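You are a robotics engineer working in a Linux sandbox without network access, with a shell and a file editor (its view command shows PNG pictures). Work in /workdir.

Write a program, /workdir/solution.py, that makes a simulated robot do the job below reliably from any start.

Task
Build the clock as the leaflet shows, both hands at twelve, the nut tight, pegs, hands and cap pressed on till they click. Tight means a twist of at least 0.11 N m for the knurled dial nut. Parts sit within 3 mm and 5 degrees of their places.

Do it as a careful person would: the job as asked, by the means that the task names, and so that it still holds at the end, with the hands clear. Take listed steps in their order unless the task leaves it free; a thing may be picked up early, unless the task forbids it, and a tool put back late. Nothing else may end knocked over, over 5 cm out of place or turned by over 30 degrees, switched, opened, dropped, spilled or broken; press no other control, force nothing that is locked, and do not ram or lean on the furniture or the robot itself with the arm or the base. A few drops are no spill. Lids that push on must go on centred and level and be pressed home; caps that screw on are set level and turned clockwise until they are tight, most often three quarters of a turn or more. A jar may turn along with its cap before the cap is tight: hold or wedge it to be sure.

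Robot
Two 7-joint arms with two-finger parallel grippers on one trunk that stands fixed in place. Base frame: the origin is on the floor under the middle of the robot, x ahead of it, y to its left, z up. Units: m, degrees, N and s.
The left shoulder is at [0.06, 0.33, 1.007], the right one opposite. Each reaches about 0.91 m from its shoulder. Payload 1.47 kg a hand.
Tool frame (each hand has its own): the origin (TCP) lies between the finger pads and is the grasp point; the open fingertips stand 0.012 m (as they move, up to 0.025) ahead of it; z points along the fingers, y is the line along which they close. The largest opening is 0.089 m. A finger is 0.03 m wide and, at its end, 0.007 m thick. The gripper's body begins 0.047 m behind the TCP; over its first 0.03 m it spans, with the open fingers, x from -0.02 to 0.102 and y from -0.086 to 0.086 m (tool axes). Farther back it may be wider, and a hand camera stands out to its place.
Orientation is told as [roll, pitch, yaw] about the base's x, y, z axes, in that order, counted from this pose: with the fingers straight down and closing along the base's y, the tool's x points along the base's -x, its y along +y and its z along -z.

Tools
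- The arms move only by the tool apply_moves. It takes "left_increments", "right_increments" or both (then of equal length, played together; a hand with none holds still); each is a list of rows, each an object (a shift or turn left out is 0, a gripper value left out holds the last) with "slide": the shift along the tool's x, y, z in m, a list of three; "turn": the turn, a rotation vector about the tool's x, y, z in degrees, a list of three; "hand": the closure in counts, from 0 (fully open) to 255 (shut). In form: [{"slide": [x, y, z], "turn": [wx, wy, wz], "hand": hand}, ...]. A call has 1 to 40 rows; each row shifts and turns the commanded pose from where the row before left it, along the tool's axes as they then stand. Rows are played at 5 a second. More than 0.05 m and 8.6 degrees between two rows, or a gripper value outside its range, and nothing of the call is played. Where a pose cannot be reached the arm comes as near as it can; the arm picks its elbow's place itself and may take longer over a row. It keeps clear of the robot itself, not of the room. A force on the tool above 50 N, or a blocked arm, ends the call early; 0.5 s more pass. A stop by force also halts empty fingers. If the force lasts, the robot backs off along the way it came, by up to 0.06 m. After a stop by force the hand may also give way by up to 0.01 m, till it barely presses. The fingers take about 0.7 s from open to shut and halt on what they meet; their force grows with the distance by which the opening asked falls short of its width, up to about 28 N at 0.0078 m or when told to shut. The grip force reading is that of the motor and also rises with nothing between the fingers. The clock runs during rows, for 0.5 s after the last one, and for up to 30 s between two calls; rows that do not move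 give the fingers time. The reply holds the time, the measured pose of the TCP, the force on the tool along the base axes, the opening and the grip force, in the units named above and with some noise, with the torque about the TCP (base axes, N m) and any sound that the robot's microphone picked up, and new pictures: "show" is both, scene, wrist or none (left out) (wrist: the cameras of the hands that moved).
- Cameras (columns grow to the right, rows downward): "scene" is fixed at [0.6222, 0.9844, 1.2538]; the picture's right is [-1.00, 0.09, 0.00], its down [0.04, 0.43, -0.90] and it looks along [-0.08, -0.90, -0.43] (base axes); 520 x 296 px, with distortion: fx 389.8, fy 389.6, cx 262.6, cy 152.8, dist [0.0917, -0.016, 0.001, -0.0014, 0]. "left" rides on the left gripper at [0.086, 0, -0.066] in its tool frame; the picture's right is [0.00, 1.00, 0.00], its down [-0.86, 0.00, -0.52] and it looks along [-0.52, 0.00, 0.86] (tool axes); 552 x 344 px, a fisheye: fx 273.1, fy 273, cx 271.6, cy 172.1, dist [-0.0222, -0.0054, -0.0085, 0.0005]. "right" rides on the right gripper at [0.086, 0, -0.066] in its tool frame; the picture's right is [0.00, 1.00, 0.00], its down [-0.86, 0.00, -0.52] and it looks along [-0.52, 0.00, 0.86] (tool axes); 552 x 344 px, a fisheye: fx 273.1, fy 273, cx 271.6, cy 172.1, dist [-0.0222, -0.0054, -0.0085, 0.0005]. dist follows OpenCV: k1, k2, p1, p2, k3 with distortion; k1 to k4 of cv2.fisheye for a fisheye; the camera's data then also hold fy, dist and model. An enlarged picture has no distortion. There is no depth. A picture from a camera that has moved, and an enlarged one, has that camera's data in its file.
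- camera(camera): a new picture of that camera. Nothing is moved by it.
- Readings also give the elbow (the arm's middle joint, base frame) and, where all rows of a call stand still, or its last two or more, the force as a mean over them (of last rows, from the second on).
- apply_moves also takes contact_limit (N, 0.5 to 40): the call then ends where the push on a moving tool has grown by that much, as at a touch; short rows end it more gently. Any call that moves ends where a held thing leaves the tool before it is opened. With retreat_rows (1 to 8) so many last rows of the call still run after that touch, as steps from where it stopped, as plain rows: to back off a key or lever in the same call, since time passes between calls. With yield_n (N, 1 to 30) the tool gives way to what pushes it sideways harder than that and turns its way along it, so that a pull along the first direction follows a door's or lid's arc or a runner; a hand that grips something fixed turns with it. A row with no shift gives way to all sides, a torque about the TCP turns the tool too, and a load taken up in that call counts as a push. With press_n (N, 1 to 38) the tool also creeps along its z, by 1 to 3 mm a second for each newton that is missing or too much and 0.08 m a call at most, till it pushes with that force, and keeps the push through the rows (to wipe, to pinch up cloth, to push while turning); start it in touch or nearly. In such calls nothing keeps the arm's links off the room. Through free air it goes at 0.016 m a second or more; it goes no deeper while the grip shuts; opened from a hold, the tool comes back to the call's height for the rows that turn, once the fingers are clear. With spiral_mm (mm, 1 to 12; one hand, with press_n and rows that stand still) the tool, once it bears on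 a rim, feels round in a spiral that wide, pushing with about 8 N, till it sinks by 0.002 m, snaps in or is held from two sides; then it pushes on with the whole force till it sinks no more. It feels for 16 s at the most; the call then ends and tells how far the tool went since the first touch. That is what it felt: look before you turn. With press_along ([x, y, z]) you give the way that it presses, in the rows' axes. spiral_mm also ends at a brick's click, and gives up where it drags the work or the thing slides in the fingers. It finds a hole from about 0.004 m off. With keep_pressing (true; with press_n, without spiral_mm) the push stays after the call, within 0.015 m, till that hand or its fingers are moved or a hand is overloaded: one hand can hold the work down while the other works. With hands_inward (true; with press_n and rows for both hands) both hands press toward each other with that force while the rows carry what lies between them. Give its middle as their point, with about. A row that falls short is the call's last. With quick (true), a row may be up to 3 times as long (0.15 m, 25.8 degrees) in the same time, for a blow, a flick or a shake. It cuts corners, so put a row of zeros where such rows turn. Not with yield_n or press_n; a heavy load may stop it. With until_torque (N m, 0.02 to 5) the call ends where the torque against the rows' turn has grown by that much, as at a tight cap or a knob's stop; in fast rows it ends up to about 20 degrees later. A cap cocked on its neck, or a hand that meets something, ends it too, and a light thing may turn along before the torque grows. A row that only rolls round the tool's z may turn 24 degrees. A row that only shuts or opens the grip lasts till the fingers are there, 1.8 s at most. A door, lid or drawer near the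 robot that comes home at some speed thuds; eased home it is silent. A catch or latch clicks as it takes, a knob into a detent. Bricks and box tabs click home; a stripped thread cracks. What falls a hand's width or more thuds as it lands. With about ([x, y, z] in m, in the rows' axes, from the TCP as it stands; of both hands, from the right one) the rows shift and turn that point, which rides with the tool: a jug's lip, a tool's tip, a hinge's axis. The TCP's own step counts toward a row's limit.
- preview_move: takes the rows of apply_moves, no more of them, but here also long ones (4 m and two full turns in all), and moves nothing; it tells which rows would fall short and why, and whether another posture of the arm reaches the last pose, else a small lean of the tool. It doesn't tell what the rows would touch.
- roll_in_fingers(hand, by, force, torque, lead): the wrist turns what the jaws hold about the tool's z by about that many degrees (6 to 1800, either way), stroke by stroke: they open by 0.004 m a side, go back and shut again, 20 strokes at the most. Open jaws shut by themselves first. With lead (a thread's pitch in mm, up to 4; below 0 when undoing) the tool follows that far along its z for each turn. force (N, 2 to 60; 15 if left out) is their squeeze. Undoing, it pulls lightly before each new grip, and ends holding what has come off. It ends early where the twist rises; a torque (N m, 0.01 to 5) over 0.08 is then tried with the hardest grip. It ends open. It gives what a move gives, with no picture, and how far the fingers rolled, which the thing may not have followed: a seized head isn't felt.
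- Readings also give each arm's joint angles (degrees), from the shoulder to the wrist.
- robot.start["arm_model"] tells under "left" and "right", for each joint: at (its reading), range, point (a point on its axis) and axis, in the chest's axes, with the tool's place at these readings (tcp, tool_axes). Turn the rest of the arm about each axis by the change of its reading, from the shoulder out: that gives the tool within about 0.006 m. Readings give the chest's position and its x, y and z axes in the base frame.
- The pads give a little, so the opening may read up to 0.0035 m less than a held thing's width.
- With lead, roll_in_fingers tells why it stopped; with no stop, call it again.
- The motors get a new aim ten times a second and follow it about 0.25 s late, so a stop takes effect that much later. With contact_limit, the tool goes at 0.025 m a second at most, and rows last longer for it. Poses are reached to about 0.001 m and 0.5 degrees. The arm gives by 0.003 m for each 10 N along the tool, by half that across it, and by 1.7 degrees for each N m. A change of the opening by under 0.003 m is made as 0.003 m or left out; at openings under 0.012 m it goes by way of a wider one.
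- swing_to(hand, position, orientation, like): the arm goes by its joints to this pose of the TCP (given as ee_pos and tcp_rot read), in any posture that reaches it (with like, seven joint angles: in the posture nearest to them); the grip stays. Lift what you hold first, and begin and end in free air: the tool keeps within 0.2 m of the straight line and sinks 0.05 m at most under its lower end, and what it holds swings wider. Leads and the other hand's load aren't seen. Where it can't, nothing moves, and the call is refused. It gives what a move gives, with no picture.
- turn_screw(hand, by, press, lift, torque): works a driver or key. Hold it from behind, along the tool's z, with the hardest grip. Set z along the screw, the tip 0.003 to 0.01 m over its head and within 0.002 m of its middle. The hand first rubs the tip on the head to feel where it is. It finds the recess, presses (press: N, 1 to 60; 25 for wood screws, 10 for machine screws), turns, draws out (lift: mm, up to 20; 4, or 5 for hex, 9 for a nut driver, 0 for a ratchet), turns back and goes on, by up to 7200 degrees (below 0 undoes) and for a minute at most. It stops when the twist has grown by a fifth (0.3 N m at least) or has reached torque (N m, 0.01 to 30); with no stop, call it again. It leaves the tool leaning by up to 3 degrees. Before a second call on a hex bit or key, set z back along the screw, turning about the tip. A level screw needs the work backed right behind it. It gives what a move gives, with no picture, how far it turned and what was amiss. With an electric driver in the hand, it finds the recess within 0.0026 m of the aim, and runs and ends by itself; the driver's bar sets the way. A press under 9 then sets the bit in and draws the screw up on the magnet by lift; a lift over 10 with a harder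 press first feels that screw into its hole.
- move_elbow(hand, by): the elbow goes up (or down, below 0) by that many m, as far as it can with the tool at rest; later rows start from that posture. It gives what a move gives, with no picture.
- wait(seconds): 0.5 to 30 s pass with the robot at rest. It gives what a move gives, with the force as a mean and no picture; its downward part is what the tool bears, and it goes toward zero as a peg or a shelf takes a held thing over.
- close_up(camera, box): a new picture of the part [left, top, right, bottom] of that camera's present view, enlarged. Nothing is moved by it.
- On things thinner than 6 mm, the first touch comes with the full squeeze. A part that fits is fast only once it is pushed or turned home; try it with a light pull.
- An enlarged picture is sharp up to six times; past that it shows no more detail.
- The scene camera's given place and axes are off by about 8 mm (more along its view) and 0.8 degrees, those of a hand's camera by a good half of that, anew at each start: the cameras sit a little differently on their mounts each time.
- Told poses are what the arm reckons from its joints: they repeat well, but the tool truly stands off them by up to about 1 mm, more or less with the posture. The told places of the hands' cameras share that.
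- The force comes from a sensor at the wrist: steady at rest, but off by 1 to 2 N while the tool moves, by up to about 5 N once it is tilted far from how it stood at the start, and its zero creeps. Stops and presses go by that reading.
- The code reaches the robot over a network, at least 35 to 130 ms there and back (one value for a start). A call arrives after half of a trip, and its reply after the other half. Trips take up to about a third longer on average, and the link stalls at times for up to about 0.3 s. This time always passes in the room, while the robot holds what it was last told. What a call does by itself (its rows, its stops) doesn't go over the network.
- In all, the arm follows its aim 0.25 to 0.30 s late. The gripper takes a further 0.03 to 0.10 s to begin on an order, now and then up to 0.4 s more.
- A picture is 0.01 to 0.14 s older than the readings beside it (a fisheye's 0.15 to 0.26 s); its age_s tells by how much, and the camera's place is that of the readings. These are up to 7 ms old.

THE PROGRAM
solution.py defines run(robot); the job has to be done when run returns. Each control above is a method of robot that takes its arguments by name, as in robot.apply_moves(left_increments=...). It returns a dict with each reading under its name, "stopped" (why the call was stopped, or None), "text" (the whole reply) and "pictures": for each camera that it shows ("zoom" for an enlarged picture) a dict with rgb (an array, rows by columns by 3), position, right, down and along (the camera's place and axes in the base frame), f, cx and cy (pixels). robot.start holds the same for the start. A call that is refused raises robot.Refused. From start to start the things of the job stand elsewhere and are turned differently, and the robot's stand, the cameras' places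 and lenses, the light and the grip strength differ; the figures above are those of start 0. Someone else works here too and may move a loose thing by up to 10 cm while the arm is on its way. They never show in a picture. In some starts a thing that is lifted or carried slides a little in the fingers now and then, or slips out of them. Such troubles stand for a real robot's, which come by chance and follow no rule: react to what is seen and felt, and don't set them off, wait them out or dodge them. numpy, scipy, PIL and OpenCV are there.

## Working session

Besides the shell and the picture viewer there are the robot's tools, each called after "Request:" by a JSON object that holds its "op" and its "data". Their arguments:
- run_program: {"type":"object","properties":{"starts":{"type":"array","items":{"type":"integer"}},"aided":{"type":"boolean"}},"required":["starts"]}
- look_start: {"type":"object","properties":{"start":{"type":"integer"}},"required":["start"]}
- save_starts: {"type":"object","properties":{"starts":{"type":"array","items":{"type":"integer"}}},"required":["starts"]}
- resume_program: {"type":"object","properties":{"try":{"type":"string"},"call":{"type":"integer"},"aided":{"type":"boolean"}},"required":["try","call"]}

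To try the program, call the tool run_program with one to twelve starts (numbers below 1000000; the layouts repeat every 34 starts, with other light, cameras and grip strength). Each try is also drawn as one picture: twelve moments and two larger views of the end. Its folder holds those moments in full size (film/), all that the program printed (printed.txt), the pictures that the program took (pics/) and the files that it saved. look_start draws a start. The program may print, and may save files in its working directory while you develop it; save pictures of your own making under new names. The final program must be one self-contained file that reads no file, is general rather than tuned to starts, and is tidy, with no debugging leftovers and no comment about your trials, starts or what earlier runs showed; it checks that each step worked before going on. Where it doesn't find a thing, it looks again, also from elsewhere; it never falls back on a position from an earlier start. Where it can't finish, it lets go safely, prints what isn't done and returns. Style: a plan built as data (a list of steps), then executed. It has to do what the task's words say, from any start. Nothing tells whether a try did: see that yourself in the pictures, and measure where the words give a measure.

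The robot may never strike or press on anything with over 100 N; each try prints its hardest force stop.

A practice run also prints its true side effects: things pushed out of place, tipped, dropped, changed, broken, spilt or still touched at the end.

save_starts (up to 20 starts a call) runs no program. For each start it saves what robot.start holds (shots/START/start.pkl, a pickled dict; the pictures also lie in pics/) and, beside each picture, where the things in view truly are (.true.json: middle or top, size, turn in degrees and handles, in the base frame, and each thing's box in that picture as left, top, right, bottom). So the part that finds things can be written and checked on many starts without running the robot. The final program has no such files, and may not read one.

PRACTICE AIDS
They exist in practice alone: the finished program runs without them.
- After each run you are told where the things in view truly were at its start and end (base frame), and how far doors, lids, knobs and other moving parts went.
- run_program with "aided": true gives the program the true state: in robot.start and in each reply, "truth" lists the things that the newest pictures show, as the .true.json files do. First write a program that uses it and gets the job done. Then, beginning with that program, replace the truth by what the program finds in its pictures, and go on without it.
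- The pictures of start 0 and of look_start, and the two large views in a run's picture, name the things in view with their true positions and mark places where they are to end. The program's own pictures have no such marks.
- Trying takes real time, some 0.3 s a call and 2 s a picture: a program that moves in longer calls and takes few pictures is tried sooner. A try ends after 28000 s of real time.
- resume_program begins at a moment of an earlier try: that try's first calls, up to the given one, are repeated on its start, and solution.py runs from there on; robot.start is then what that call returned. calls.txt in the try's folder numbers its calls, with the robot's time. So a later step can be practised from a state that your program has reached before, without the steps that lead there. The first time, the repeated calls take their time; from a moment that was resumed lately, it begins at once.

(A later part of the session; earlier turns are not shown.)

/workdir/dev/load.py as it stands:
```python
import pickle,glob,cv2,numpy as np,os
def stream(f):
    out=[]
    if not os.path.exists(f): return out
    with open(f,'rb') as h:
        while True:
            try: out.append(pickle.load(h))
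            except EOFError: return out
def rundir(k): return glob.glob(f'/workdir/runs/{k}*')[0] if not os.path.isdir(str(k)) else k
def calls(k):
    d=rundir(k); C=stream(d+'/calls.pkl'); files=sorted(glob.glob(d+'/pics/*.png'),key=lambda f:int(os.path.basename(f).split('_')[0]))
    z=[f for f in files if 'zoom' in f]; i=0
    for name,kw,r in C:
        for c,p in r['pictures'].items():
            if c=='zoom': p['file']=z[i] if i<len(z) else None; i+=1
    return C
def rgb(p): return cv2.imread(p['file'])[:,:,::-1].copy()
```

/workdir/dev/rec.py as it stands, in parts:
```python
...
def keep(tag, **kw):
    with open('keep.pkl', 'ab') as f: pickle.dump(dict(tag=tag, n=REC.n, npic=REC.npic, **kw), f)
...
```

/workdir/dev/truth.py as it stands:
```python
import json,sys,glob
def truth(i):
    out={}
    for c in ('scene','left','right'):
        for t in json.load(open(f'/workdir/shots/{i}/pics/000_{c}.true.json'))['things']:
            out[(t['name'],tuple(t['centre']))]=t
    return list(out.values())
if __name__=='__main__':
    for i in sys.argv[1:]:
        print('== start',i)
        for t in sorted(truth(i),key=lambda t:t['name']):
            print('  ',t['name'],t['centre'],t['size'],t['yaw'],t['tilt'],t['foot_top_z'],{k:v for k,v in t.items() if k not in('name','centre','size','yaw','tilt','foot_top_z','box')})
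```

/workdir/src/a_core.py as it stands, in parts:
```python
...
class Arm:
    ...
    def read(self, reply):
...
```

```bash
cd /workdir && cat >> dev/load.py <<'EOF'
def program():
    import sys,types
    g={'__name__':'sol'}
    for f in sorted(glob.glob('/workdir/src/*.py')): exec(compile(open(f).read(),f,'exec'),g)
    m=types.ModuleType('sol'); m.__dict__.update(g); sys.modules['sol']=m; m._rec=lambda:None
    return g
def kept(k):
    C=calls(k); out=stream(rundir(k)+'/keep.pkl')
    for e in out:
        p=C[e['n']][2].get('pictures',{}).get('zoom') if e['n']<len(C) else None
        e['pic']=p
        e['reading']=[c[2] for c in C[:e['n']+1] if 'time' in c[2]][-1]
    return out
def grid(ims,n,out,size=None):
    ims=[np.ascontiguousarray(np.clip(i,0,255).astype(np.uint8)) for i in ims]
    if size: ims=[cv2.resize(i,(size,size*i.shape[0]//i.shape[1]),interpolation=cv2.INTER_AREA) for i in ims]
    h=max(i.shape[0] for i in ims); w=max(i.shape[1] for i in ims)
    ims=[cv2.copyMakeBorder(i,0,h-i.shape[0],0,w-i.shape[1],0) for i in ims]
    while len(ims)%n: ims.append(ims[0]*0)
    cv2.imwrite(out,np.vstack([np.hstack(ims[i:i+n]) for i in range(0,len(ims),n)])[:,:,::-1])
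EOF
python3 - <<'EOF'
import sys; sys.path.insert(0,'/workdir/dev')
from load import *
from truth import truth
ims=[]
for s in (3,5,6,8,10,11,14):
    K=[e for e in kept(f'012_start{s}') if e['tag']=='survey']
    ims+=[rgb(K[i]['pic']) for i in (2,3,4)]
ims+=[rgb(e['pic']) for e in kept('012_start12') if e['tag']=='search']
grid(ims,6,'v/a.png',330)
for s in range(20):
    T={t['name']:t for t in truth(s)}
    print(s,[(n[:9],T[n]['yaw'],T[n]['tilt'],round((T[n]['foot_top_z'][0]-T['clock case']['foot_top_z'][0])*1000)) for n in T if 'peg' not in n])
EOF
cat runs/012_start*/log.txt | grep -v array
```

```text
0 [('clock cas', -89.0, 0, 0), ('clock mov', -90.0, 0, 6), ('printed c', -90.0, 0, 39), ('rubber wa', -90.0, 0, 14), ('brass was', -90.0, 0, 14), ('knurled d', 60.0, 0, 0), ('short hou', -87.0, 0, 6)]
1 [('clock cas', -79.0, 0, 0), ('clock mov', -89.0, 0, 6), ('printed c', -89.0, 0, 39), ('rubber wa', -89.0, 0, 15), ('brass was', -89.0, 0, 15)]
2 [('clock cas', -83.0, 0, 0), ('clock mov', -85.0, 0, 6), ('printed c', -85.0, 0, 43), ('rubber wa', -85.0, 0, 16), ('brass was', -85.0, 0, 16)]
3 [('clock cas', -98.0, 0, 0), ('clock mov', -92.0, 0, 5), ('printed c', -92.0, 0, 39), ('rubber wa', -92.0, 0, 14), ('brass was', -92.0, 0, 14)]
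4 [('clock cas', -95.0, 0, 0), ('clock mov', -90.0, 0, 6), ('printed c', -90.0, 0, 41), ('rubber wa', -90.0, 0, 15), ('brass was', -90.0, 0, 15)]
5 [('clock cas', -91.0, 0, 0), ('clock mov', -90.0, 0, 6), ('printed c', -90.0, 0, 41), ('rubber wa', -90.0, 0, 15), ('brass was', -90.0, 0, 15)]
6 [('clock cas', -86.0, 0, 0), ('clock mov', -87.0, 0, 7), ('printed c', -87.0, 0, 43), ('rubber wa', -87.0, 0, 16), ('brass was', -87.0, 0, 16)]
7 [('clock cas', -87.0, 0, 0), ('clock mov', -90.0, 0, 5), ('printed c', -90.0, 0, 38), ('rubber wa', -90.0, 0, 13), ('brass was', -90.0, 0, 13)]
8 [('clock cas', -87.0, 0, 0), ('clock mov', -92.0, 0, 6), ('printed c', -92.0, 0, 40), ('rubber wa', -92.0, 0, 14), ('brass was', -92.0, 0, 14)]
9 [('clock cas', -91.0, 0, 0), ('clock mov', -93.0, 0, 6), ('printed c', -93.0, 0, 40), ('rubber wa', -93.0, 0, 15), ('brass was', -93.0, 0, 15)]
10 [('clock cas', -89.0, 0, 0), ('clock mov', -82.0, 0, 6), ('printed c', -82.0, 0, 40), ('rubber wa', -82.0, 0, 15), ('brass was', -82.0, 0, 15)]
11 [('clock cas', -87.0, 0, 0), ('clock mov', -85.0, 0, 6), ('printed c', -85.0, 0, 42), ('rubber wa', -85.0, 0, 15), ('brass was', -85.0, 0, 15)]
12 [('clock cas', -96.0, 0, 0), ('clock mov', -88.0, 0, 5), ('printed c', -88.0, 0, 39), ('rubber wa', -88.0, 0, 14), ('brass was', -88.0, 0, 14)]
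13 [('clock cas', -88.0, 0, 0), ('clock mov', -84.0, 0, 6), ('printed c', -84.0, 0, 39), ('rubber wa', -84.0, 0, 14), ('brass was', -84.0, 0, 14)]
14 [('clock cas', -89.0, 0, 0), ('clock mov', -156.0, 4, 5), ('printed c', -89.0, 0, 39), ('rubber wa', -89.0, 0, 14), ('brass was', -89.0, 0, 14)]
15 [('clock cas', -92.0, 0, 0), ('clock mov', -80.0, 0, 5), ('printed c', -80.0, 0, 38), ('rubber wa', -80.0, 0, 13), ('brass was', -80.0, 0, 13)]
16 [('clock cas', -95.0, 0, 0), ('clock mov', -101.0, 0, 6), ('printed c', -101.0, 0, 42), ('rubber wa', -101.0, 0, 16), ('brass was', -101.0, 0, 16)]
17 [('clock cas', -89.0, 0, 0), ('clock mov', -96.0, 0, 7), ('printed c', -96.0, 0, 43), ('rubber wa', -96.0, 0, 16), ('brass was', -96.0, 0, 16)]
18 [('clock cas', -87.0, 0, 0), ('clock mov', -85.0, 0, 6), ('printed c', -85.0, 0, 43), ('rubber wa', -85.0, 0, 16), ('brass was', -85.0, 0, 16)]
19 [('clock cas', -83.0, 0, 0), ('clock mov', -95.0, 0, 6), ('printed c', -95.0, 0, 39), ('rubber wa', -95.0, 0, 14), ('brass was', -95.0, 0, 14)]
[23 29s] right [ 0.7298 -0.106   0.7639  0.0624 60.9475] [ 0.0019  0.0044 -0.0042  0.0023  0.0045  0.0023]
[46 54s] left [   0.7277   -0.1053    0.7632    0.0619 -179.1665] [-0.0012  0.0056 -0.0059  0.0007 -0.0012  0.0075]
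[23 27s] right [   0.681     0.0082    0.7613    0.0661 -147.2172] [ 0.0065  0.0066 -0.0118  0.0024 -0.0012  0.0103]
[46 51s] left [  0.6807   0.0074   0.7617   0.0659 122.5922] [-0.0013  0.0005  0.0026  0.0028  0.004  -0.0027]
[23 27s] right [  0.6539  -0.0402   0.7548   0.061  -95.7019] [-0.0006  0.0041 -0.0047  0.0035 -0.0105  0.0007]
[27 33s] []
[23 28s] right [   0.6507   -0.0628    0.7544    0.0604 -148.506 ] [-0.0031  0.0011  0.0064 -0.0029  0.0085  0.0006]
[46 52s] left [   0.6515   -0.0625    0.7548    0.0605 -148.5098] [-0.0005  0.0023 -0.0033  0.0026  0.0077  0.0046]
[23 29s] right [  0.7107  -0.0919   0.7732   0.0609 172.0953] [ 0.0013  0.0029 -0.0014  0.0009  0.0062 -0.0082]
[46 54s] left [  0.7115  -0.0925   0.7739   0.0609 -37.8412] [-0.0034  0.0037 -0.0108  0.0021  0.0137 -0.005 ]
[23 28s] right [  0.64    -0.0914   0.7679   0.0634 178.8827] [-0.0005  0.0015 -0.0096 -0.0005 -0.0044 -0.0033]
[46 51s] left [  0.6411  -0.0911   0.7693   0.0635 148.9641] [-0.0027  0.0008 -0.0002  0.0056 -0.0092  0.0053]
[23 28s] right [  0.7256  -0.0494   0.7608   0.0662 -86.0106] [ 0.0037  0.0049 -0.0073 -0.001   0.0008 -0.0074]
[46 51s] left [  0.7263  -0.0493   0.7609   0.0663 -55.9303] [ 0.0017 -0.0022 -0.0105  0.0046 -0.0074  0.0038]
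[23 28s] right [   0.6717   -0.0236    0.7675    0.0619 -177.2803] [-0.0028 -0.      0.0073 -0.0024 -0.0045 -0.0036]
[46 51s] left [   0.6717   -0.0249    0.7666    0.062  -147.3958] [-0.0038 -0.0033  0.0028 -0.0009 -0.0113  0.0004]
```

View /workdir/v/a.png

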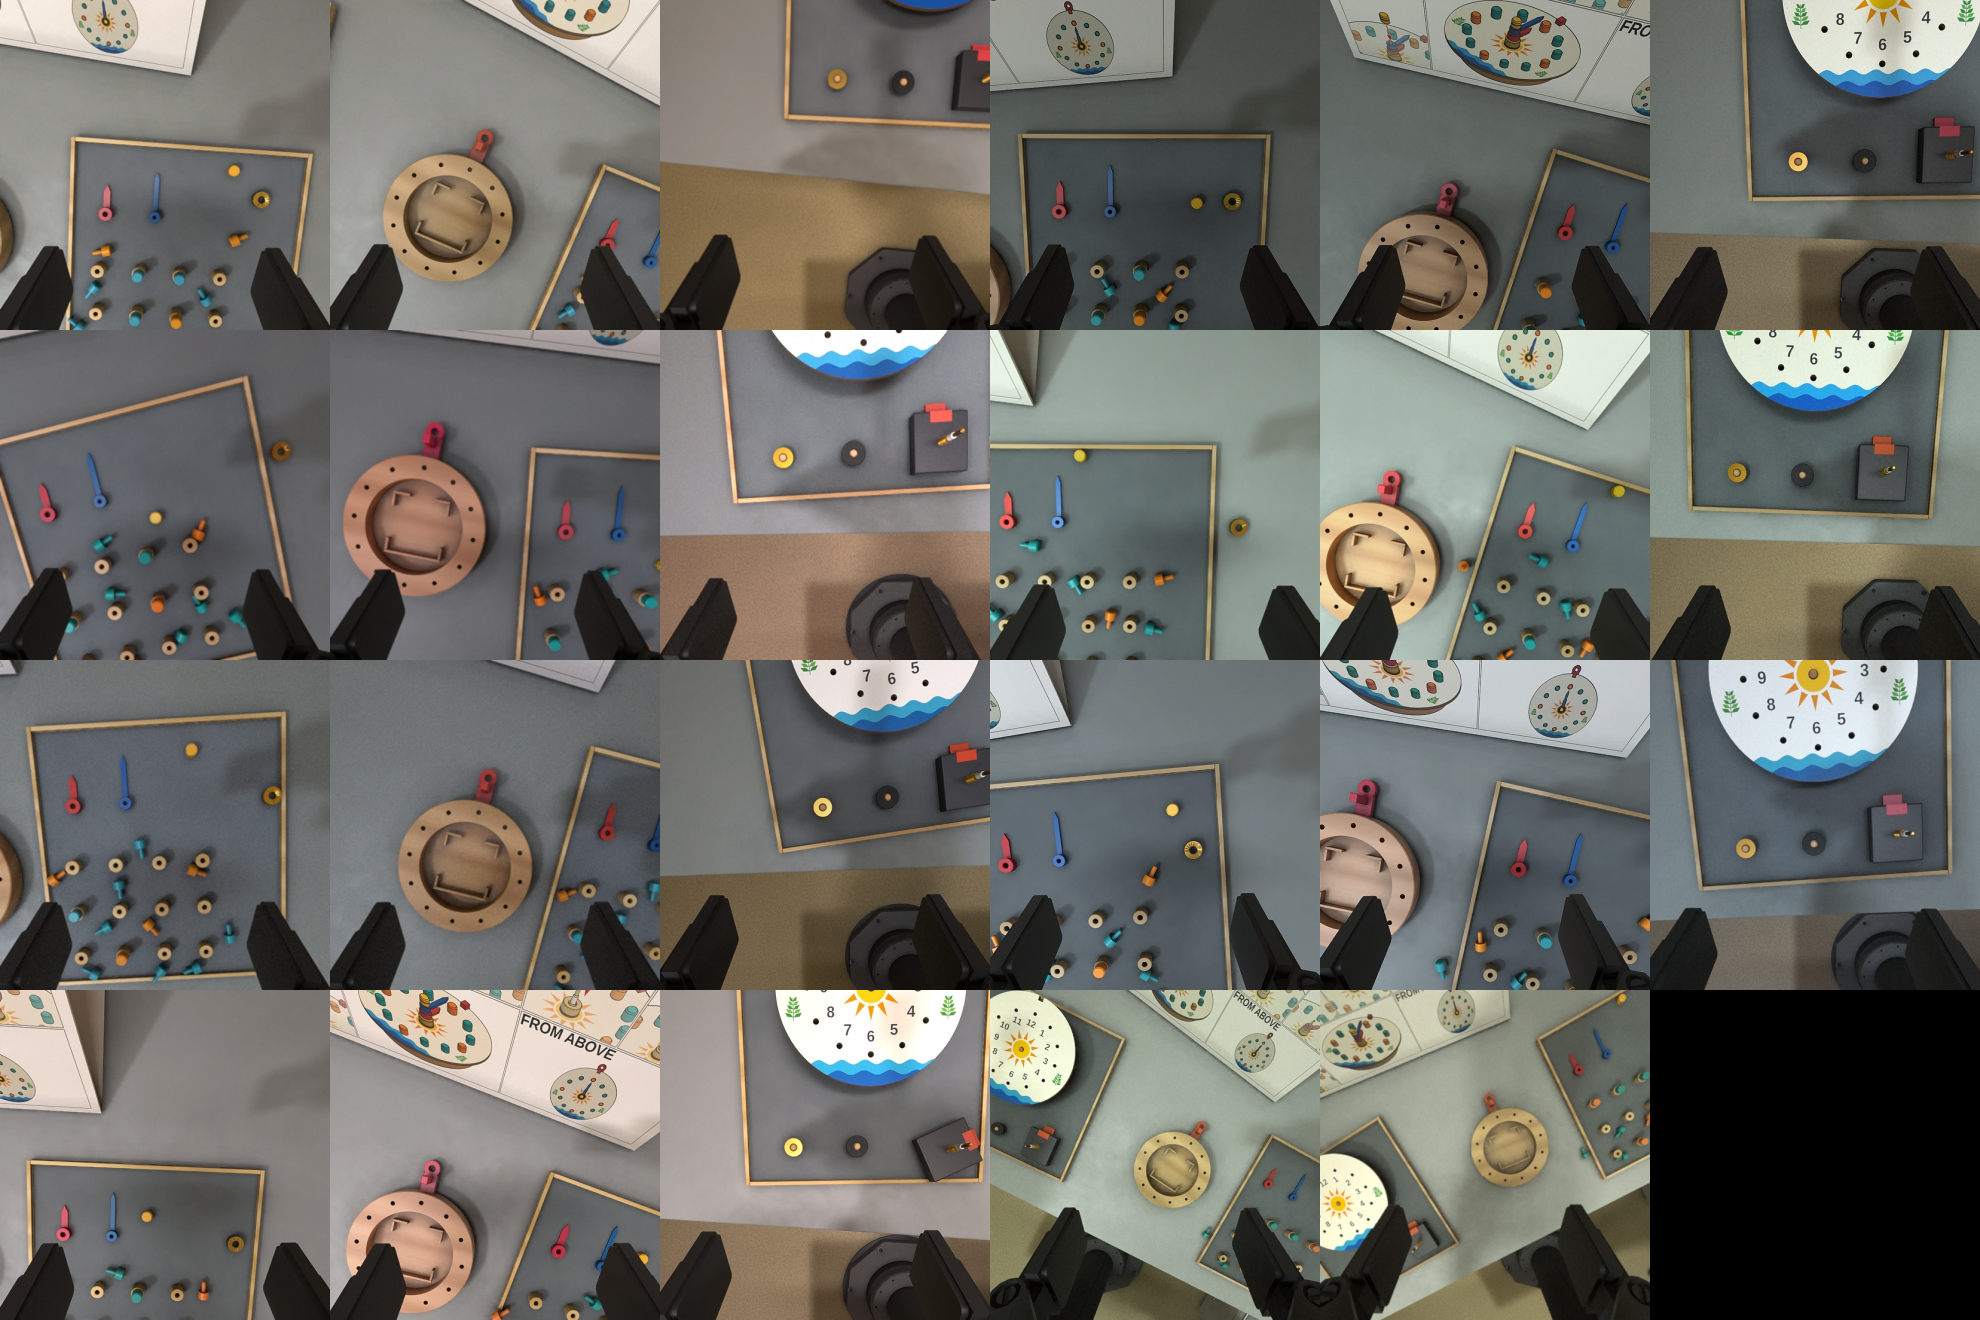

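```bash
cd /workdir && python3 - <<'EOF'
import sys; sys.path.insert(0,'/workdir/dev')
from load import *
ims=[]
for s in (3,5,6,8,10,11,14):
    K=[e for e in kept(f'012_start{s}') if e['tag']=='close']
    ims+=[rgb(K[i]['pic']) for i in (0,1,2,3,4,5,8,10,12,15)]
grid(ims,10,'v/a.png',198)
EOF
```

```text
(no output)
```

View /workdir/v/a.png

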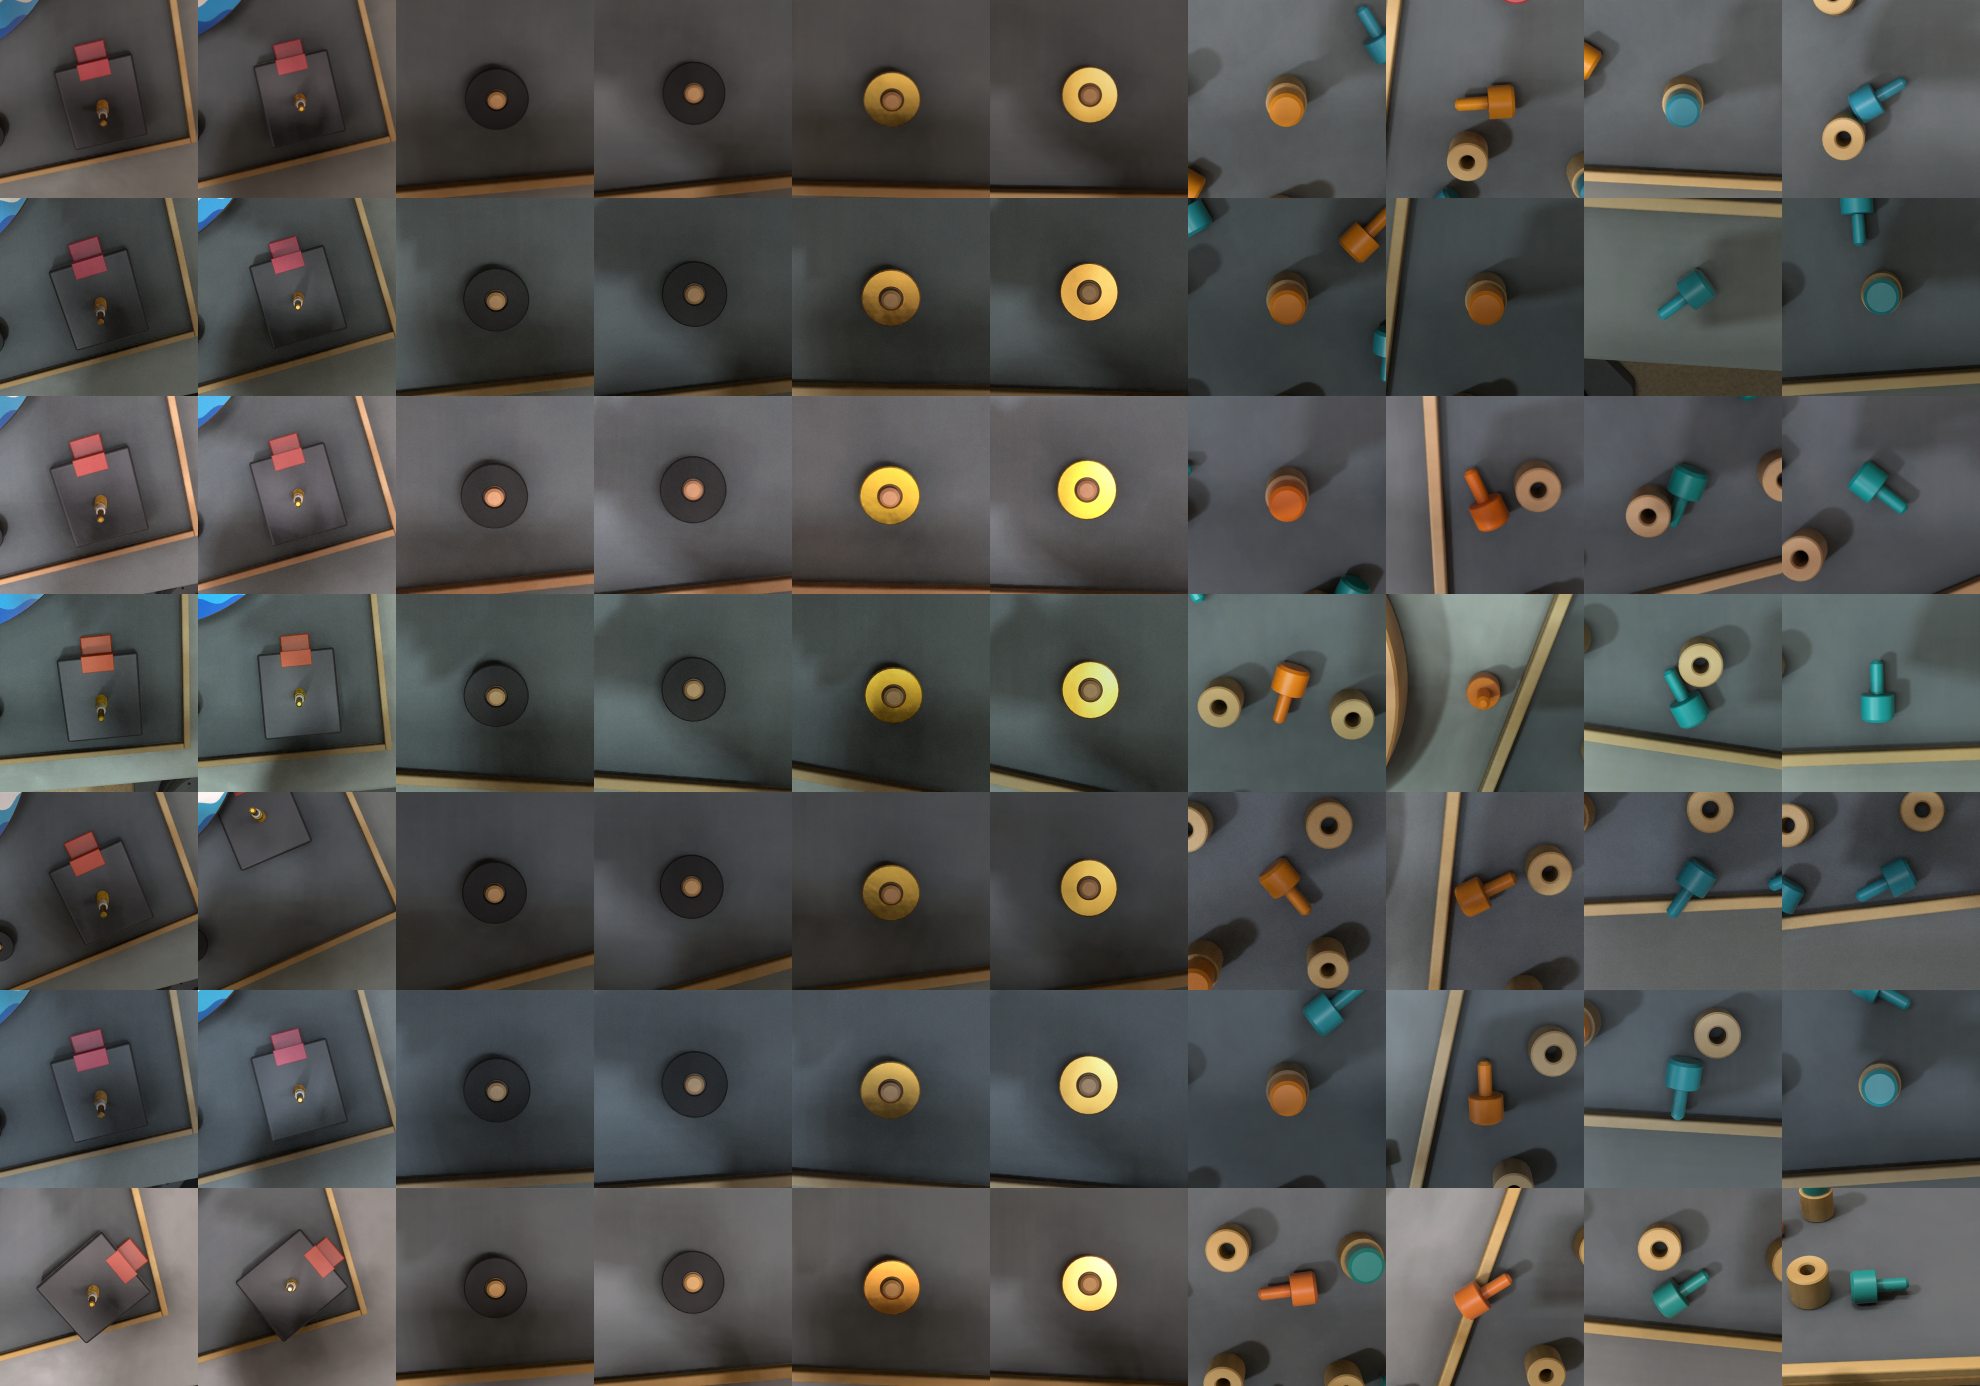

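```bash
cd /workdir && ls -la . src dev runs | head -120 && cat src/a_core.py
```

```text
.:
total 64
drwxr-xr-x  9 agent agent  4096 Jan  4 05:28 .
drwxr-xr-x 22 root  root   4096 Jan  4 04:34 ..
drwxr-xr-x  2 agent agent  4096 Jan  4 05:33 dev
drwxr-xr-x  2 agent agent  4096 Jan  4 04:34 pics
drwxr-xr-x 26 agent agent  4096 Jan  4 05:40 runs
drwxr-xr-x 28 agent agent  4096 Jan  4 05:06 shots
-rw-r--r--  1 agent agent 27231 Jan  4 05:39 solution.py
drwxr-xr-x  2 agent agent  4096 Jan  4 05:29 src
drwxr-xr-x  3 agent agent  4096 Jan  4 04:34 start0
drwxr-xr-x  2 agent agent  4096 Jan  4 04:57 v

dev:
total 108
drwxr-xr-x 2 agent agent 4096 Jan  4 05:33 .
drwxr-xr-x 9 agent agent 4096 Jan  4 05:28 ..
-rw-r--r-- 1 agent agent 2590 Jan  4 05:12 base.py
-rw-r--r-- 1 agent agent 1306 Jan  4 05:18 cal1.py
-rw-r--r-- 1 agent agent 2117 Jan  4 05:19 cal2.pkl
-rw-r--r-- 1 agent agent 3501 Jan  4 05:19 cal2.py
-rw-r--r-- 1 agent agent 1128 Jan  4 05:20 cal3.py
-rw-r--r-- 1 agent agent 2373 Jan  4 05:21 cal4.pkl
-rw-r--r-- 1 agent agent 5169 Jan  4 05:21 cal4.py
-rw-r--r-- 1 agent agent  666 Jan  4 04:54 e1.py
-rw-r--r-- 1 agent agent 1103 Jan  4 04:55 e2.py
-rw-r--r-- 1 agent agent 1096 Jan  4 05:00 e3.py
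-rw-r--r-- 1 agent agent 1535 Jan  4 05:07 e4.py
-rw-r--r-- 1 agent agent 2357 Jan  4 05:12 e5.py
-rw-r--r-- 1 agent agent  560 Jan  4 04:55 grid.py
-rw-r--r-- 1 agent agent  203 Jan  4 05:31 head.py
-rw-r--r-- 1 agent agent 2873 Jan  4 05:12 kin.py
-rw-r--r-- 1 agent agent 1764 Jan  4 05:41 load.py
-rw-r--r-- 1 agent agent  554 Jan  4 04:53 mont.py
-rw-r--r-- 1 agent agent 1747 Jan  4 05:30 rec.py
-rw-r--r-- 1 agent agent 2218 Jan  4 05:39 s1.py
-rw-r--r-- 1 agent agent 1845 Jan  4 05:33 s2.py
-rw-r--r-- 1 agent agent  910 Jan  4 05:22 sz.py
-rw-r--r-- 1 agent agent 1538 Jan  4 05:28 t1.py
-rw-r--r-- 1 agent agent  692 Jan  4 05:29 t2.py
-rw-r--r-- 1 agent agent  579 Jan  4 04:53 truth.py

runs:
total 104
drwxr-xr-x 26 agent agent 4096 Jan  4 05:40 .
drwxr-xr-x  9 agent agent 4096 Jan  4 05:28 ..
drwxr-xr-x  3 agent agent 4096 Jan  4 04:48 002_start1
drwxr-xr-x  4 agent agent 4096 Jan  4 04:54 003_start1
drwxr-xr-x  4 agent agent 4096 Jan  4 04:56 004_start1
drwxr-xr-x  4 agent agent 4096 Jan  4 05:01 005_start9
drwxr-xr-x  4 agent agent 4096 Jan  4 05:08 007_start9
drwxr-xr-x  4 agent agent 4096 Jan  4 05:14 008_start0
drwxr-xr-x  4 agent agent 4096 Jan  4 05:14 008_start10
drwxr-xr-x  4 agent agent 4096 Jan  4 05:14 008_start13
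drwxr-xr-x  4 agent agent 4096 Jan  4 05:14 008_start2
drwxr-xr-x  4 agent agent 4096 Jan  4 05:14 008_start4
drwxr-xr-x  4 agent agent 4096 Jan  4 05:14 008_start6
drwxr-xr-x  4 agent agent 4096 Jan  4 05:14 008_start7
drwxr-xr-x  4 agent agent 4096 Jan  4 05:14 008_start8
drwxr-xr-x  4 agent agent 4096 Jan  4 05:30 009_start3
drwxr-xr-x  4 agent agent 4096 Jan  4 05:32 010_start3
drwxr-xr-x  4 agent agent 4096 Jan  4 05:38 011_start0
drwxr-xr-x  4 agent agent 4096 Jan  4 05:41 012_start10
drwxr-xr-x  4 agent agent 4096 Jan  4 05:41 012_start11
drwxr-xr-x  4 agent agent 4096 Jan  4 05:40 012_start12
drwxr-xr-x  4 agent agent 4096 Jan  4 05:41 012_start14
drwxr-xr-x  4 agent agent 4096 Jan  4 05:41 012_start3
drwxr-xr-x  4 agent agent 4096 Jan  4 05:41 012_start5
drwxr-xr-x  4 agent agent 4096 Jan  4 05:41 012_start6
drwxr-xr-x  4 agent agent 4096 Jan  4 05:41 012_start8

src:
total 32
drwxr-xr-x 2 agent agent  4096 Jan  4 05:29 .
drwxr-xr-x 9 agent agent  4096 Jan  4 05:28 ..
-rw-r--r-- 1 agent agent 14947 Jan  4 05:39 a_core.py
-rw-r--r-- 1 agent agent  8116 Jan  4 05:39 b_calib.py
"""Builds the toy clock of the leaflet with two arms and their hand cameras."""
import cv2
import numpy as np
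from scipy.ndimage import map_coordinates
from scipy.optimize import least_squares
from scipy.spatial.transform import Rotation

MM = 0.001
UP = np.array([0.0, 0.0, 1.0])
FINGERS_DOWN = np.diag([-1.0, 1.0, -1.0])
WIDEST = 0.0888


class Trouble(Exception):
    """Something did not work out; the step may be tried again."""


# ---------------------------------------------------------------- geometry

def unit(v):
    v = np.asarray(v, float)
    return v / np.linalg.norm(v)


def spin(axis, degrees):
    return Rotation.from_rotvec(unit(axis) * np.radians(degrees)).as_matrix()


def level(heading):
    """The horizontal unit vector with this heading."""
    return np.array([np.cos(np.radians(heading)), np.sin(np.radians(heading)), 0.0])


def heading_of(v):
    return np.degrees(np.arctan2(v[1], v[0]))


def wrap(degrees, period=360.0):
    return (degrees + period / 2) % period - period / 2


def angle_between(a, b):
    return np.degrees(np.arccos(np.clip(unit(a) @ unit(b), -1, 1)))


def lean(heading, tilt):
    """Tool axes with the camera's side toward the heading and the fingers leaning that way."""
    return spin(UP, heading + 180) @ spin([0, 1, 0], tilt) @ FINGERS_DOWN


def axes_about(z, x=(1.0, 0.0, 0.0)):
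    """Axes with the given z, and x as near as can be to the given one."""
    z = unit(z)
    y = np.cross(z, x)
    y = unit(y if np.linalg.norm(y) > 1e-6 else np.cross(z, [0.0, 1.0, 0.0]))
    return np.column_stack([np.cross(y, z), y, z])


def circle(radius, height=0.0, count=36):
    a = np.arange(count) * 2 * np.pi / count
    return np.column_stack([radius * np.cos(a), radius * np.sin(a), np.full(count, height)])


class Pose:
    """A place and three axes."""

    def __init__(self, p=(0.0, 0.0, 0.0), R=None):
        self.p = np.array(p, float)
        self.R = np.eye(3) if R is None else np.array(R, float)

    def __call__(self, points):
        return self.p + np.asarray(points, float) @ self.R.T

    def __matmul__(self, other):
        return Pose(self(other.p), self.R @ other.R)

    def __add__(self, shift):
        return Pose(self.p + shift, self.R)

    def local(self, points):
        return (np.asarray(points, float) - self.p) @ self.R

    def inverse(self):
        return Pose(-self.p @ self.R, self.R.T)

    def nudged(self, change):
        """Shifted and turned along its own axes by six numbers (m, rad)."""
        return self @ Pose(change[:3], Rotation.from_rotvec(change[3:6]).as_matrix())

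    def turned(self, axis, degrees, about):
        R = spin(axis, degrees)
        return Pose(about + R @ (self.p - about), R @ self.R)

    def turn_to(self, other):
        """The rotation vector (degrees, own axes) that leads to the other pose."""
        return Rotation.from_matrix(self.R.T @ other.R).as_rotvec(degrees=True)


def tip_reach(opening):
    """How far the fingertips stand ahead of the TCP: they swing on 55 mm links."""
    return np.sqrt(0.055 ** 2 - (opening / 2 - 0.009) ** 2) - 0.0299


# ---------------------------------------------------------------- pictures

def told_pose(picture):
    axes = np.column_stack([picture["right"], picture["down"], picture["along"]])
    return Pose(picture["position"], Rotation.from_matrix(axes).as_matrix())


class View:
    """An enlarged picture and the place of its camera."""

    def __init__(self, picture, pose):
        self.rgb = np.asarray(picture["rgb"], np.float32)
        self.f = picture["f"]
        self.c = np.array([picture["cx"], picture["cy"]], float)
        self.pose = pose

    def pixels(self, points, pose=None):
        d = (pose or self.pose).local(points)
        return self.c + self.f * d[..., :2] / np.maximum(d[..., 2:], 1e-3)

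    def rays(self, pixels):
        d = (np.asarray(pixels, float) - self.c) / self.f
        return np.concatenate([d, np.ones_like(d[..., :1])], axis=-1) @ self.pose.R.T

    def on_plane(self, pixels, point, normal=UP):
        d = self.rays(pixels)
        return self.pose.p + d * ((point - self.pose.p) @ normal / (d @ normal))[..., None]

    def shows(self, pixels, margin=2):
        far = np.array(self.rgb.shape[1::-1]) - 1 - margin
        return np.all((pixels >= margin) & (pixels <= far), axis=-1)

    def scale_at(self, point):
        """Pixels per metre at a point."""
        return self.f / self.pose.local(point)[2]


class Chart:
    """A view redrawn on a plane: columns run along the plane's x, rows along its y."""

    def __init__(self, view, plane, half, pitch):
        self.plane, self.pitch = plane, pitch
        self.middle = int(round(half / pitch))
        cells = np.arange(2 * self.middle + 1)
        source = view.pixels(self.points(np.stack(np.meshgrid(cells, cells), axis=-1)))
        self.valid = view.shows(source).astype(np.float32)
        self.rgb = cv2.remap(view.rgb, source.astype(np.float32), None, cv2.INTER_LINEAR,
                             borderMode=cv2.BORDER_REPLICATE)

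    def points(self, cells):
        flat = (np.asarray(cells, float) - self.middle) * self.pitch
        return self.plane.p + flat @ self.plane.R[:, :2].T

    def cells(self, points):
        return self.plane.local(points)[..., :2] / self.pitch + self.middle

    def blurred(self, field, size):
        return cv2.GaussianBlur(field, (0, 0), size / self.pitch)


def sample(field, pixels):
    return map_coordinates(field, [pixels[..., 1], pixels[..., 0]], order=1, mode="nearest")


def falling_edges(field, pixels, normals, reach):
    """Where the field falls most steeply along each normal: the offsets and the slopes."""
    steps = np.arange(-reach - 1, reach + 1.01, 0.5)
    profile = sample(field, pixels[:, None] + steps[None, :, None] * normals[:, None])
    slope = profile[:, :-2] - profile[:, 2:]
    best = np.argmax(slope[:, 1:-1] * (1 - 0.3 * (steps[2:-2] / reach) ** 2), axis=1) + 1
    a, b, c = (slope[np.arange(len(best)), best + k] for k in (-1, 0, 1))
    between = np.clip(0.5 * (a - c) / np.minimum(a - 2 * b + c, -1e-9), -1, 1)
    return steps[best + 1] + 0.5 * between, b


def peaks(field, above, apart):
    """Local maxima, the highest first, as (column, row)."""
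    size = 2 * int(apart) + 1
    top = (field > above) & (field >= cv2.dilate(field, np.ones((size, size), np.uint8)))
    rows, columns = np.nonzero(top)
    return np.column_stack([columns, rows])[np.argsort(-field[rows, columns])].astype(float)


# ---------------------------------------------------------------- the arms

class Linkage:
    """The joints of one arm, to choose a posture with the elbow up."""

    def __init__(self, start, side):
        model, chest = start["arm_model"][side], np.array(start["chest position"])
        self.zero, self.limits = np.radians(model["at"]), np.radians(model["range"])
        self.points = np.array(model["point"]) + chest
        self.axes = np.array([unit(axis) for axis in model["axis"]])
        self.tool = Pose(model["tcp"] + chest, np.array(model["tool_axes"]).T)
        self.sense = np.array([-1, 1, -1, 1, -1, 1, -1]) if side == "left" else np.ones(7)

    def forward(self, joints):
        moved, points, axes = Pose(), [], []
        for point, axis, angle in zip(self.points, self.axes, joints - self.zero):
            points.append(moved(point))
            axes.append(moved.R @ axis)
            R = moved.R @ cv2.Rodrigues(axis * angle)[0]
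            moved = Pose(points[-1] - R @ point, R)
        return moved @ self.tool, np.array(points), np.array(axes)

    def solve(self, goal, joints):
        for count in range(50):
            tool, points, axes = self.forward(joints)
            miss = np.r_[goal.p - tool.p, 0.3 * cv2.Rodrigues(goal.R @ tool.R.T)[0].ravel()]
            jacobian = np.vstack([np.cross(axes, tool.p - points).T, 0.3 * axes.T])
            inverse = jacobian.T @ np.linalg.inv(jacobian @ jacobian.T + 1e-4 * np.eye(6))
            step = inverse @ miss
            if count < 35:
                step -= 0.5 * joints[2] * (np.eye(7) - inverse @ jacobian)[:, 2]
            step *= min(1.0, 0.3 / max(np.abs(step).max(), 1e-9))
            joints = np.clip(joints + step, self.limits[:, 0] + 0.03, self.limits[:, 1] - 0.03)
            if np.abs(step).max() < 1e-3:
                break
        return joints, np.linalg.norm(miss)

    def posture(self, goal):
        bearing = heading_of(goal.p - self.points[0])
        wrist = np.radians(wrap(bearing - heading_of(np.cross(UP, goal.R[:, 1])) + 180))
        options = []
        for roll, bend in ((0, 1.0), (1.3, 0.8), (-1.3, 0.8), (0, -0.3)):
            seed = np.array([np.radians(bearing), 0.5, 0, 1.4, roll, bend,
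                             np.clip(wrist - roll, -2.9, 2.9)])
            joints, miss = self.solve(goal, seed * self.sense)
            options.append((1000 * miss + 0.3 * abs(joints[4]) + abs(joints[2]), joints))
        return np.degrees(min(options, key=lambda option: option[0])[1])


class Arm:
    """One arm with its gripper and its camera."""

    def __init__(self, robot, side):
        self.robot, self.side = robot, side
        self.linkage = Linkage(robot.start, side)
        self.shoulder = self.linkage.points[0]
        self.read(robot.start)
        self.lens = {key: robot.start["pictures"][side][key] for key in ("f", "cx", "cy", "dist")}
        self.frame_size = np.array(robot.start["pictures"][side]["rgb"].shape[1::-1])
        self.told_mounts = [self.pose.inverse() @ told_pose(robot.start["pictures"][side])]
        self.mount_error = np.zeros(6)

    def read(self, reply):
        if self.side + "_ee_pos" in reply:
            get = lambda name: np.array(reply[f"{self.side}_{name}"], float)
            turn = Rotation.from_euler("xyz", get("tcp_rot"), degrees=True).as_matrix()
            self.pose = Pose(get("ee_pos"), turn @ FINGERS_DOWN)
            self.force, self.moment = get("force"), get("moment")
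            self.opening, self.joints = float(get("opening")), get("joint angles")
        return reply

    # -- reach

    def stretch(self, pose):
        """The distance from the shoulder to the wrist; the straight arm measures 0.649 m."""
        z = pose.R[:, 2]
        d = pose.p - 0.247 * z - self.shoulder
        return np.hypot(d @ z, np.linalg.norm(d - (d @ z) * z) - 0.076)

    def reaches(self, pose):
        return 0.25 < self.stretch(pose) < 0.632

    def bearing(self, point):
        return heading_of(point - self.shoulder)

    # -- motion

    def swing(self, pose):
        """Goes by the joints, into a posture with the elbow up."""
        angles = Rotation.from_matrix(pose.R @ FINGERS_DOWN).as_euler("xyz", degrees=True)
        self.read(self.robot.swing_to(hand=self.side, position=pose.p.tolist(),
                                      orientation=angles.tolist(),
                                      like=self.linkage.posture(pose).tolist()))

    def rows(self, poses, step, sweep):
        rows, last = [], self.pose
        for pose in poses:
            shift, turn = pose.p - last.p, last.turn_to(pose)
            count = int(max(1, np.ceil(np.linalg.norm(shift) / step),
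                            np.ceil(np.linalg.norm(turn) / sweep)))
            axes = last.R
            for _ in range(count):
                rows.append({"slide": (shift @ axes / count).tolist(), "turn": (turn / count).tolist()})
                axes = axes @ Rotation.from_rotvec(turn / count, degrees=True).as_matrix()
            last = pose
        return rows

    def play(self, rows, **options):
        for first in range(0, len(rows), 40):
            reply = self.read(self.robot.apply_moves(
                **{self.side + "_increments": rows[first:first + 40]}, **options))
            if reply["stopped"]:
                break
        return reply

    def move(self, *poses, step=0.04, sweep=8.0, opening=None, rest=1, **options):
        """Goes through the poses in straight lines and returns the reply."""
        rows = self.rows(poses, step, sweep) + [{"slide": [0, 0, 0]} for _ in range(rest)]
        if opening is not None:
            rows[0]["hand"] = self.counts(opening)
        return self.play(rows, **options)

    def shift(self, by, **options):
        return self.move(self.pose + by, **options)

    def settle(self, pose, within=0.25 * MM, tries=7):
        """Repeats a small move until the measured pose is the wanted one; height matters less."""
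        for count in range(tries):
            miss = (pose.p - self.pose.p) * [1, 1, 0.5]
            if (np.linalg.norm(miss) < within * (1 + 0.1 * count)
                    and np.linalg.norm(self.pose.turn_to(pose)) < 0.45):
                break
            share = 0.6 if np.linalg.norm(miss) < MM else 1.0
            turn = np.radians(self.pose.turn_to(pose))
            self.move(self.pose.nudged(share * np.r_[self.pose.local(pose.p), turn]), step=0.005)

    @staticmethod
    def counts(opening):
        return int(np.clip(round(255 * (1 - opening / WIDEST)), 0, 255))

    def jaws(self, opening):
        return self.play([{"hand": self.counts(opening)}, {"slide": [0, 0, 0]}])

    # -- sight

    @property
    def told_mount(self):
        return Pose(np.mean([mount.p for mount in self.told_mounts], axis=0),
                    Rotation.from_matrix([mount.R for mount in self.told_mounts]).mean().as_matrix())

    @property
    def mount(self):
        """The camera's place on the tool."""
        return self.told_mount.nudged(self.mount_error)

    def picture(self, point, radius):
        """An enlarged picture of a ball about a point that is given in the tool's frame."""
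        d = self.mount.local(point)
        off_axis = np.arctan2(np.hypot(d[0], d[1]), d[2])
        bent = off_axis * (1 + np.polyval(np.r_[self.lens["dist"][::-1], 0], off_axis ** 2))
        middle = [self.lens["cx"], self.lens["cy"]] + self.lens["f"] * bent * unit(d[:2] + 1e-9)
        half = np.clip(self.lens["f"] * np.arctan2(radius, np.linalg.norm(d)), 40, 171)
        middle = np.clip(middle, half, self.frame_size - half)
        reply = self.robot.close_up(camera=self.side, box=np.r_[middle - half, middle + half].tolist())
        return reply["pictures"]["zoom"]

    def view(self, point, radius):
        picture = self.picture(self.pose.local(point), radius)
        return View(picture, told_pose(picture).nudged(self.mount_error))

    def hand_view(self, point, radius):
        """Like view, with the point and the result in the tool's frame."""
        return View(self.picture(point, radius), self.mount)

    def aim(self, point, distance, heading, tilt=25.0, above=10.0):
        """A pose that shows the point from this distance, so many degrees above the camera's axis."""
        R, mount = lean(heading, tilt), self.mount
        sight = mount.R @ spin([1, 0, 0], above) @ UP
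        return Pose(point - R @ (mount.p + distance * sight), R)
```

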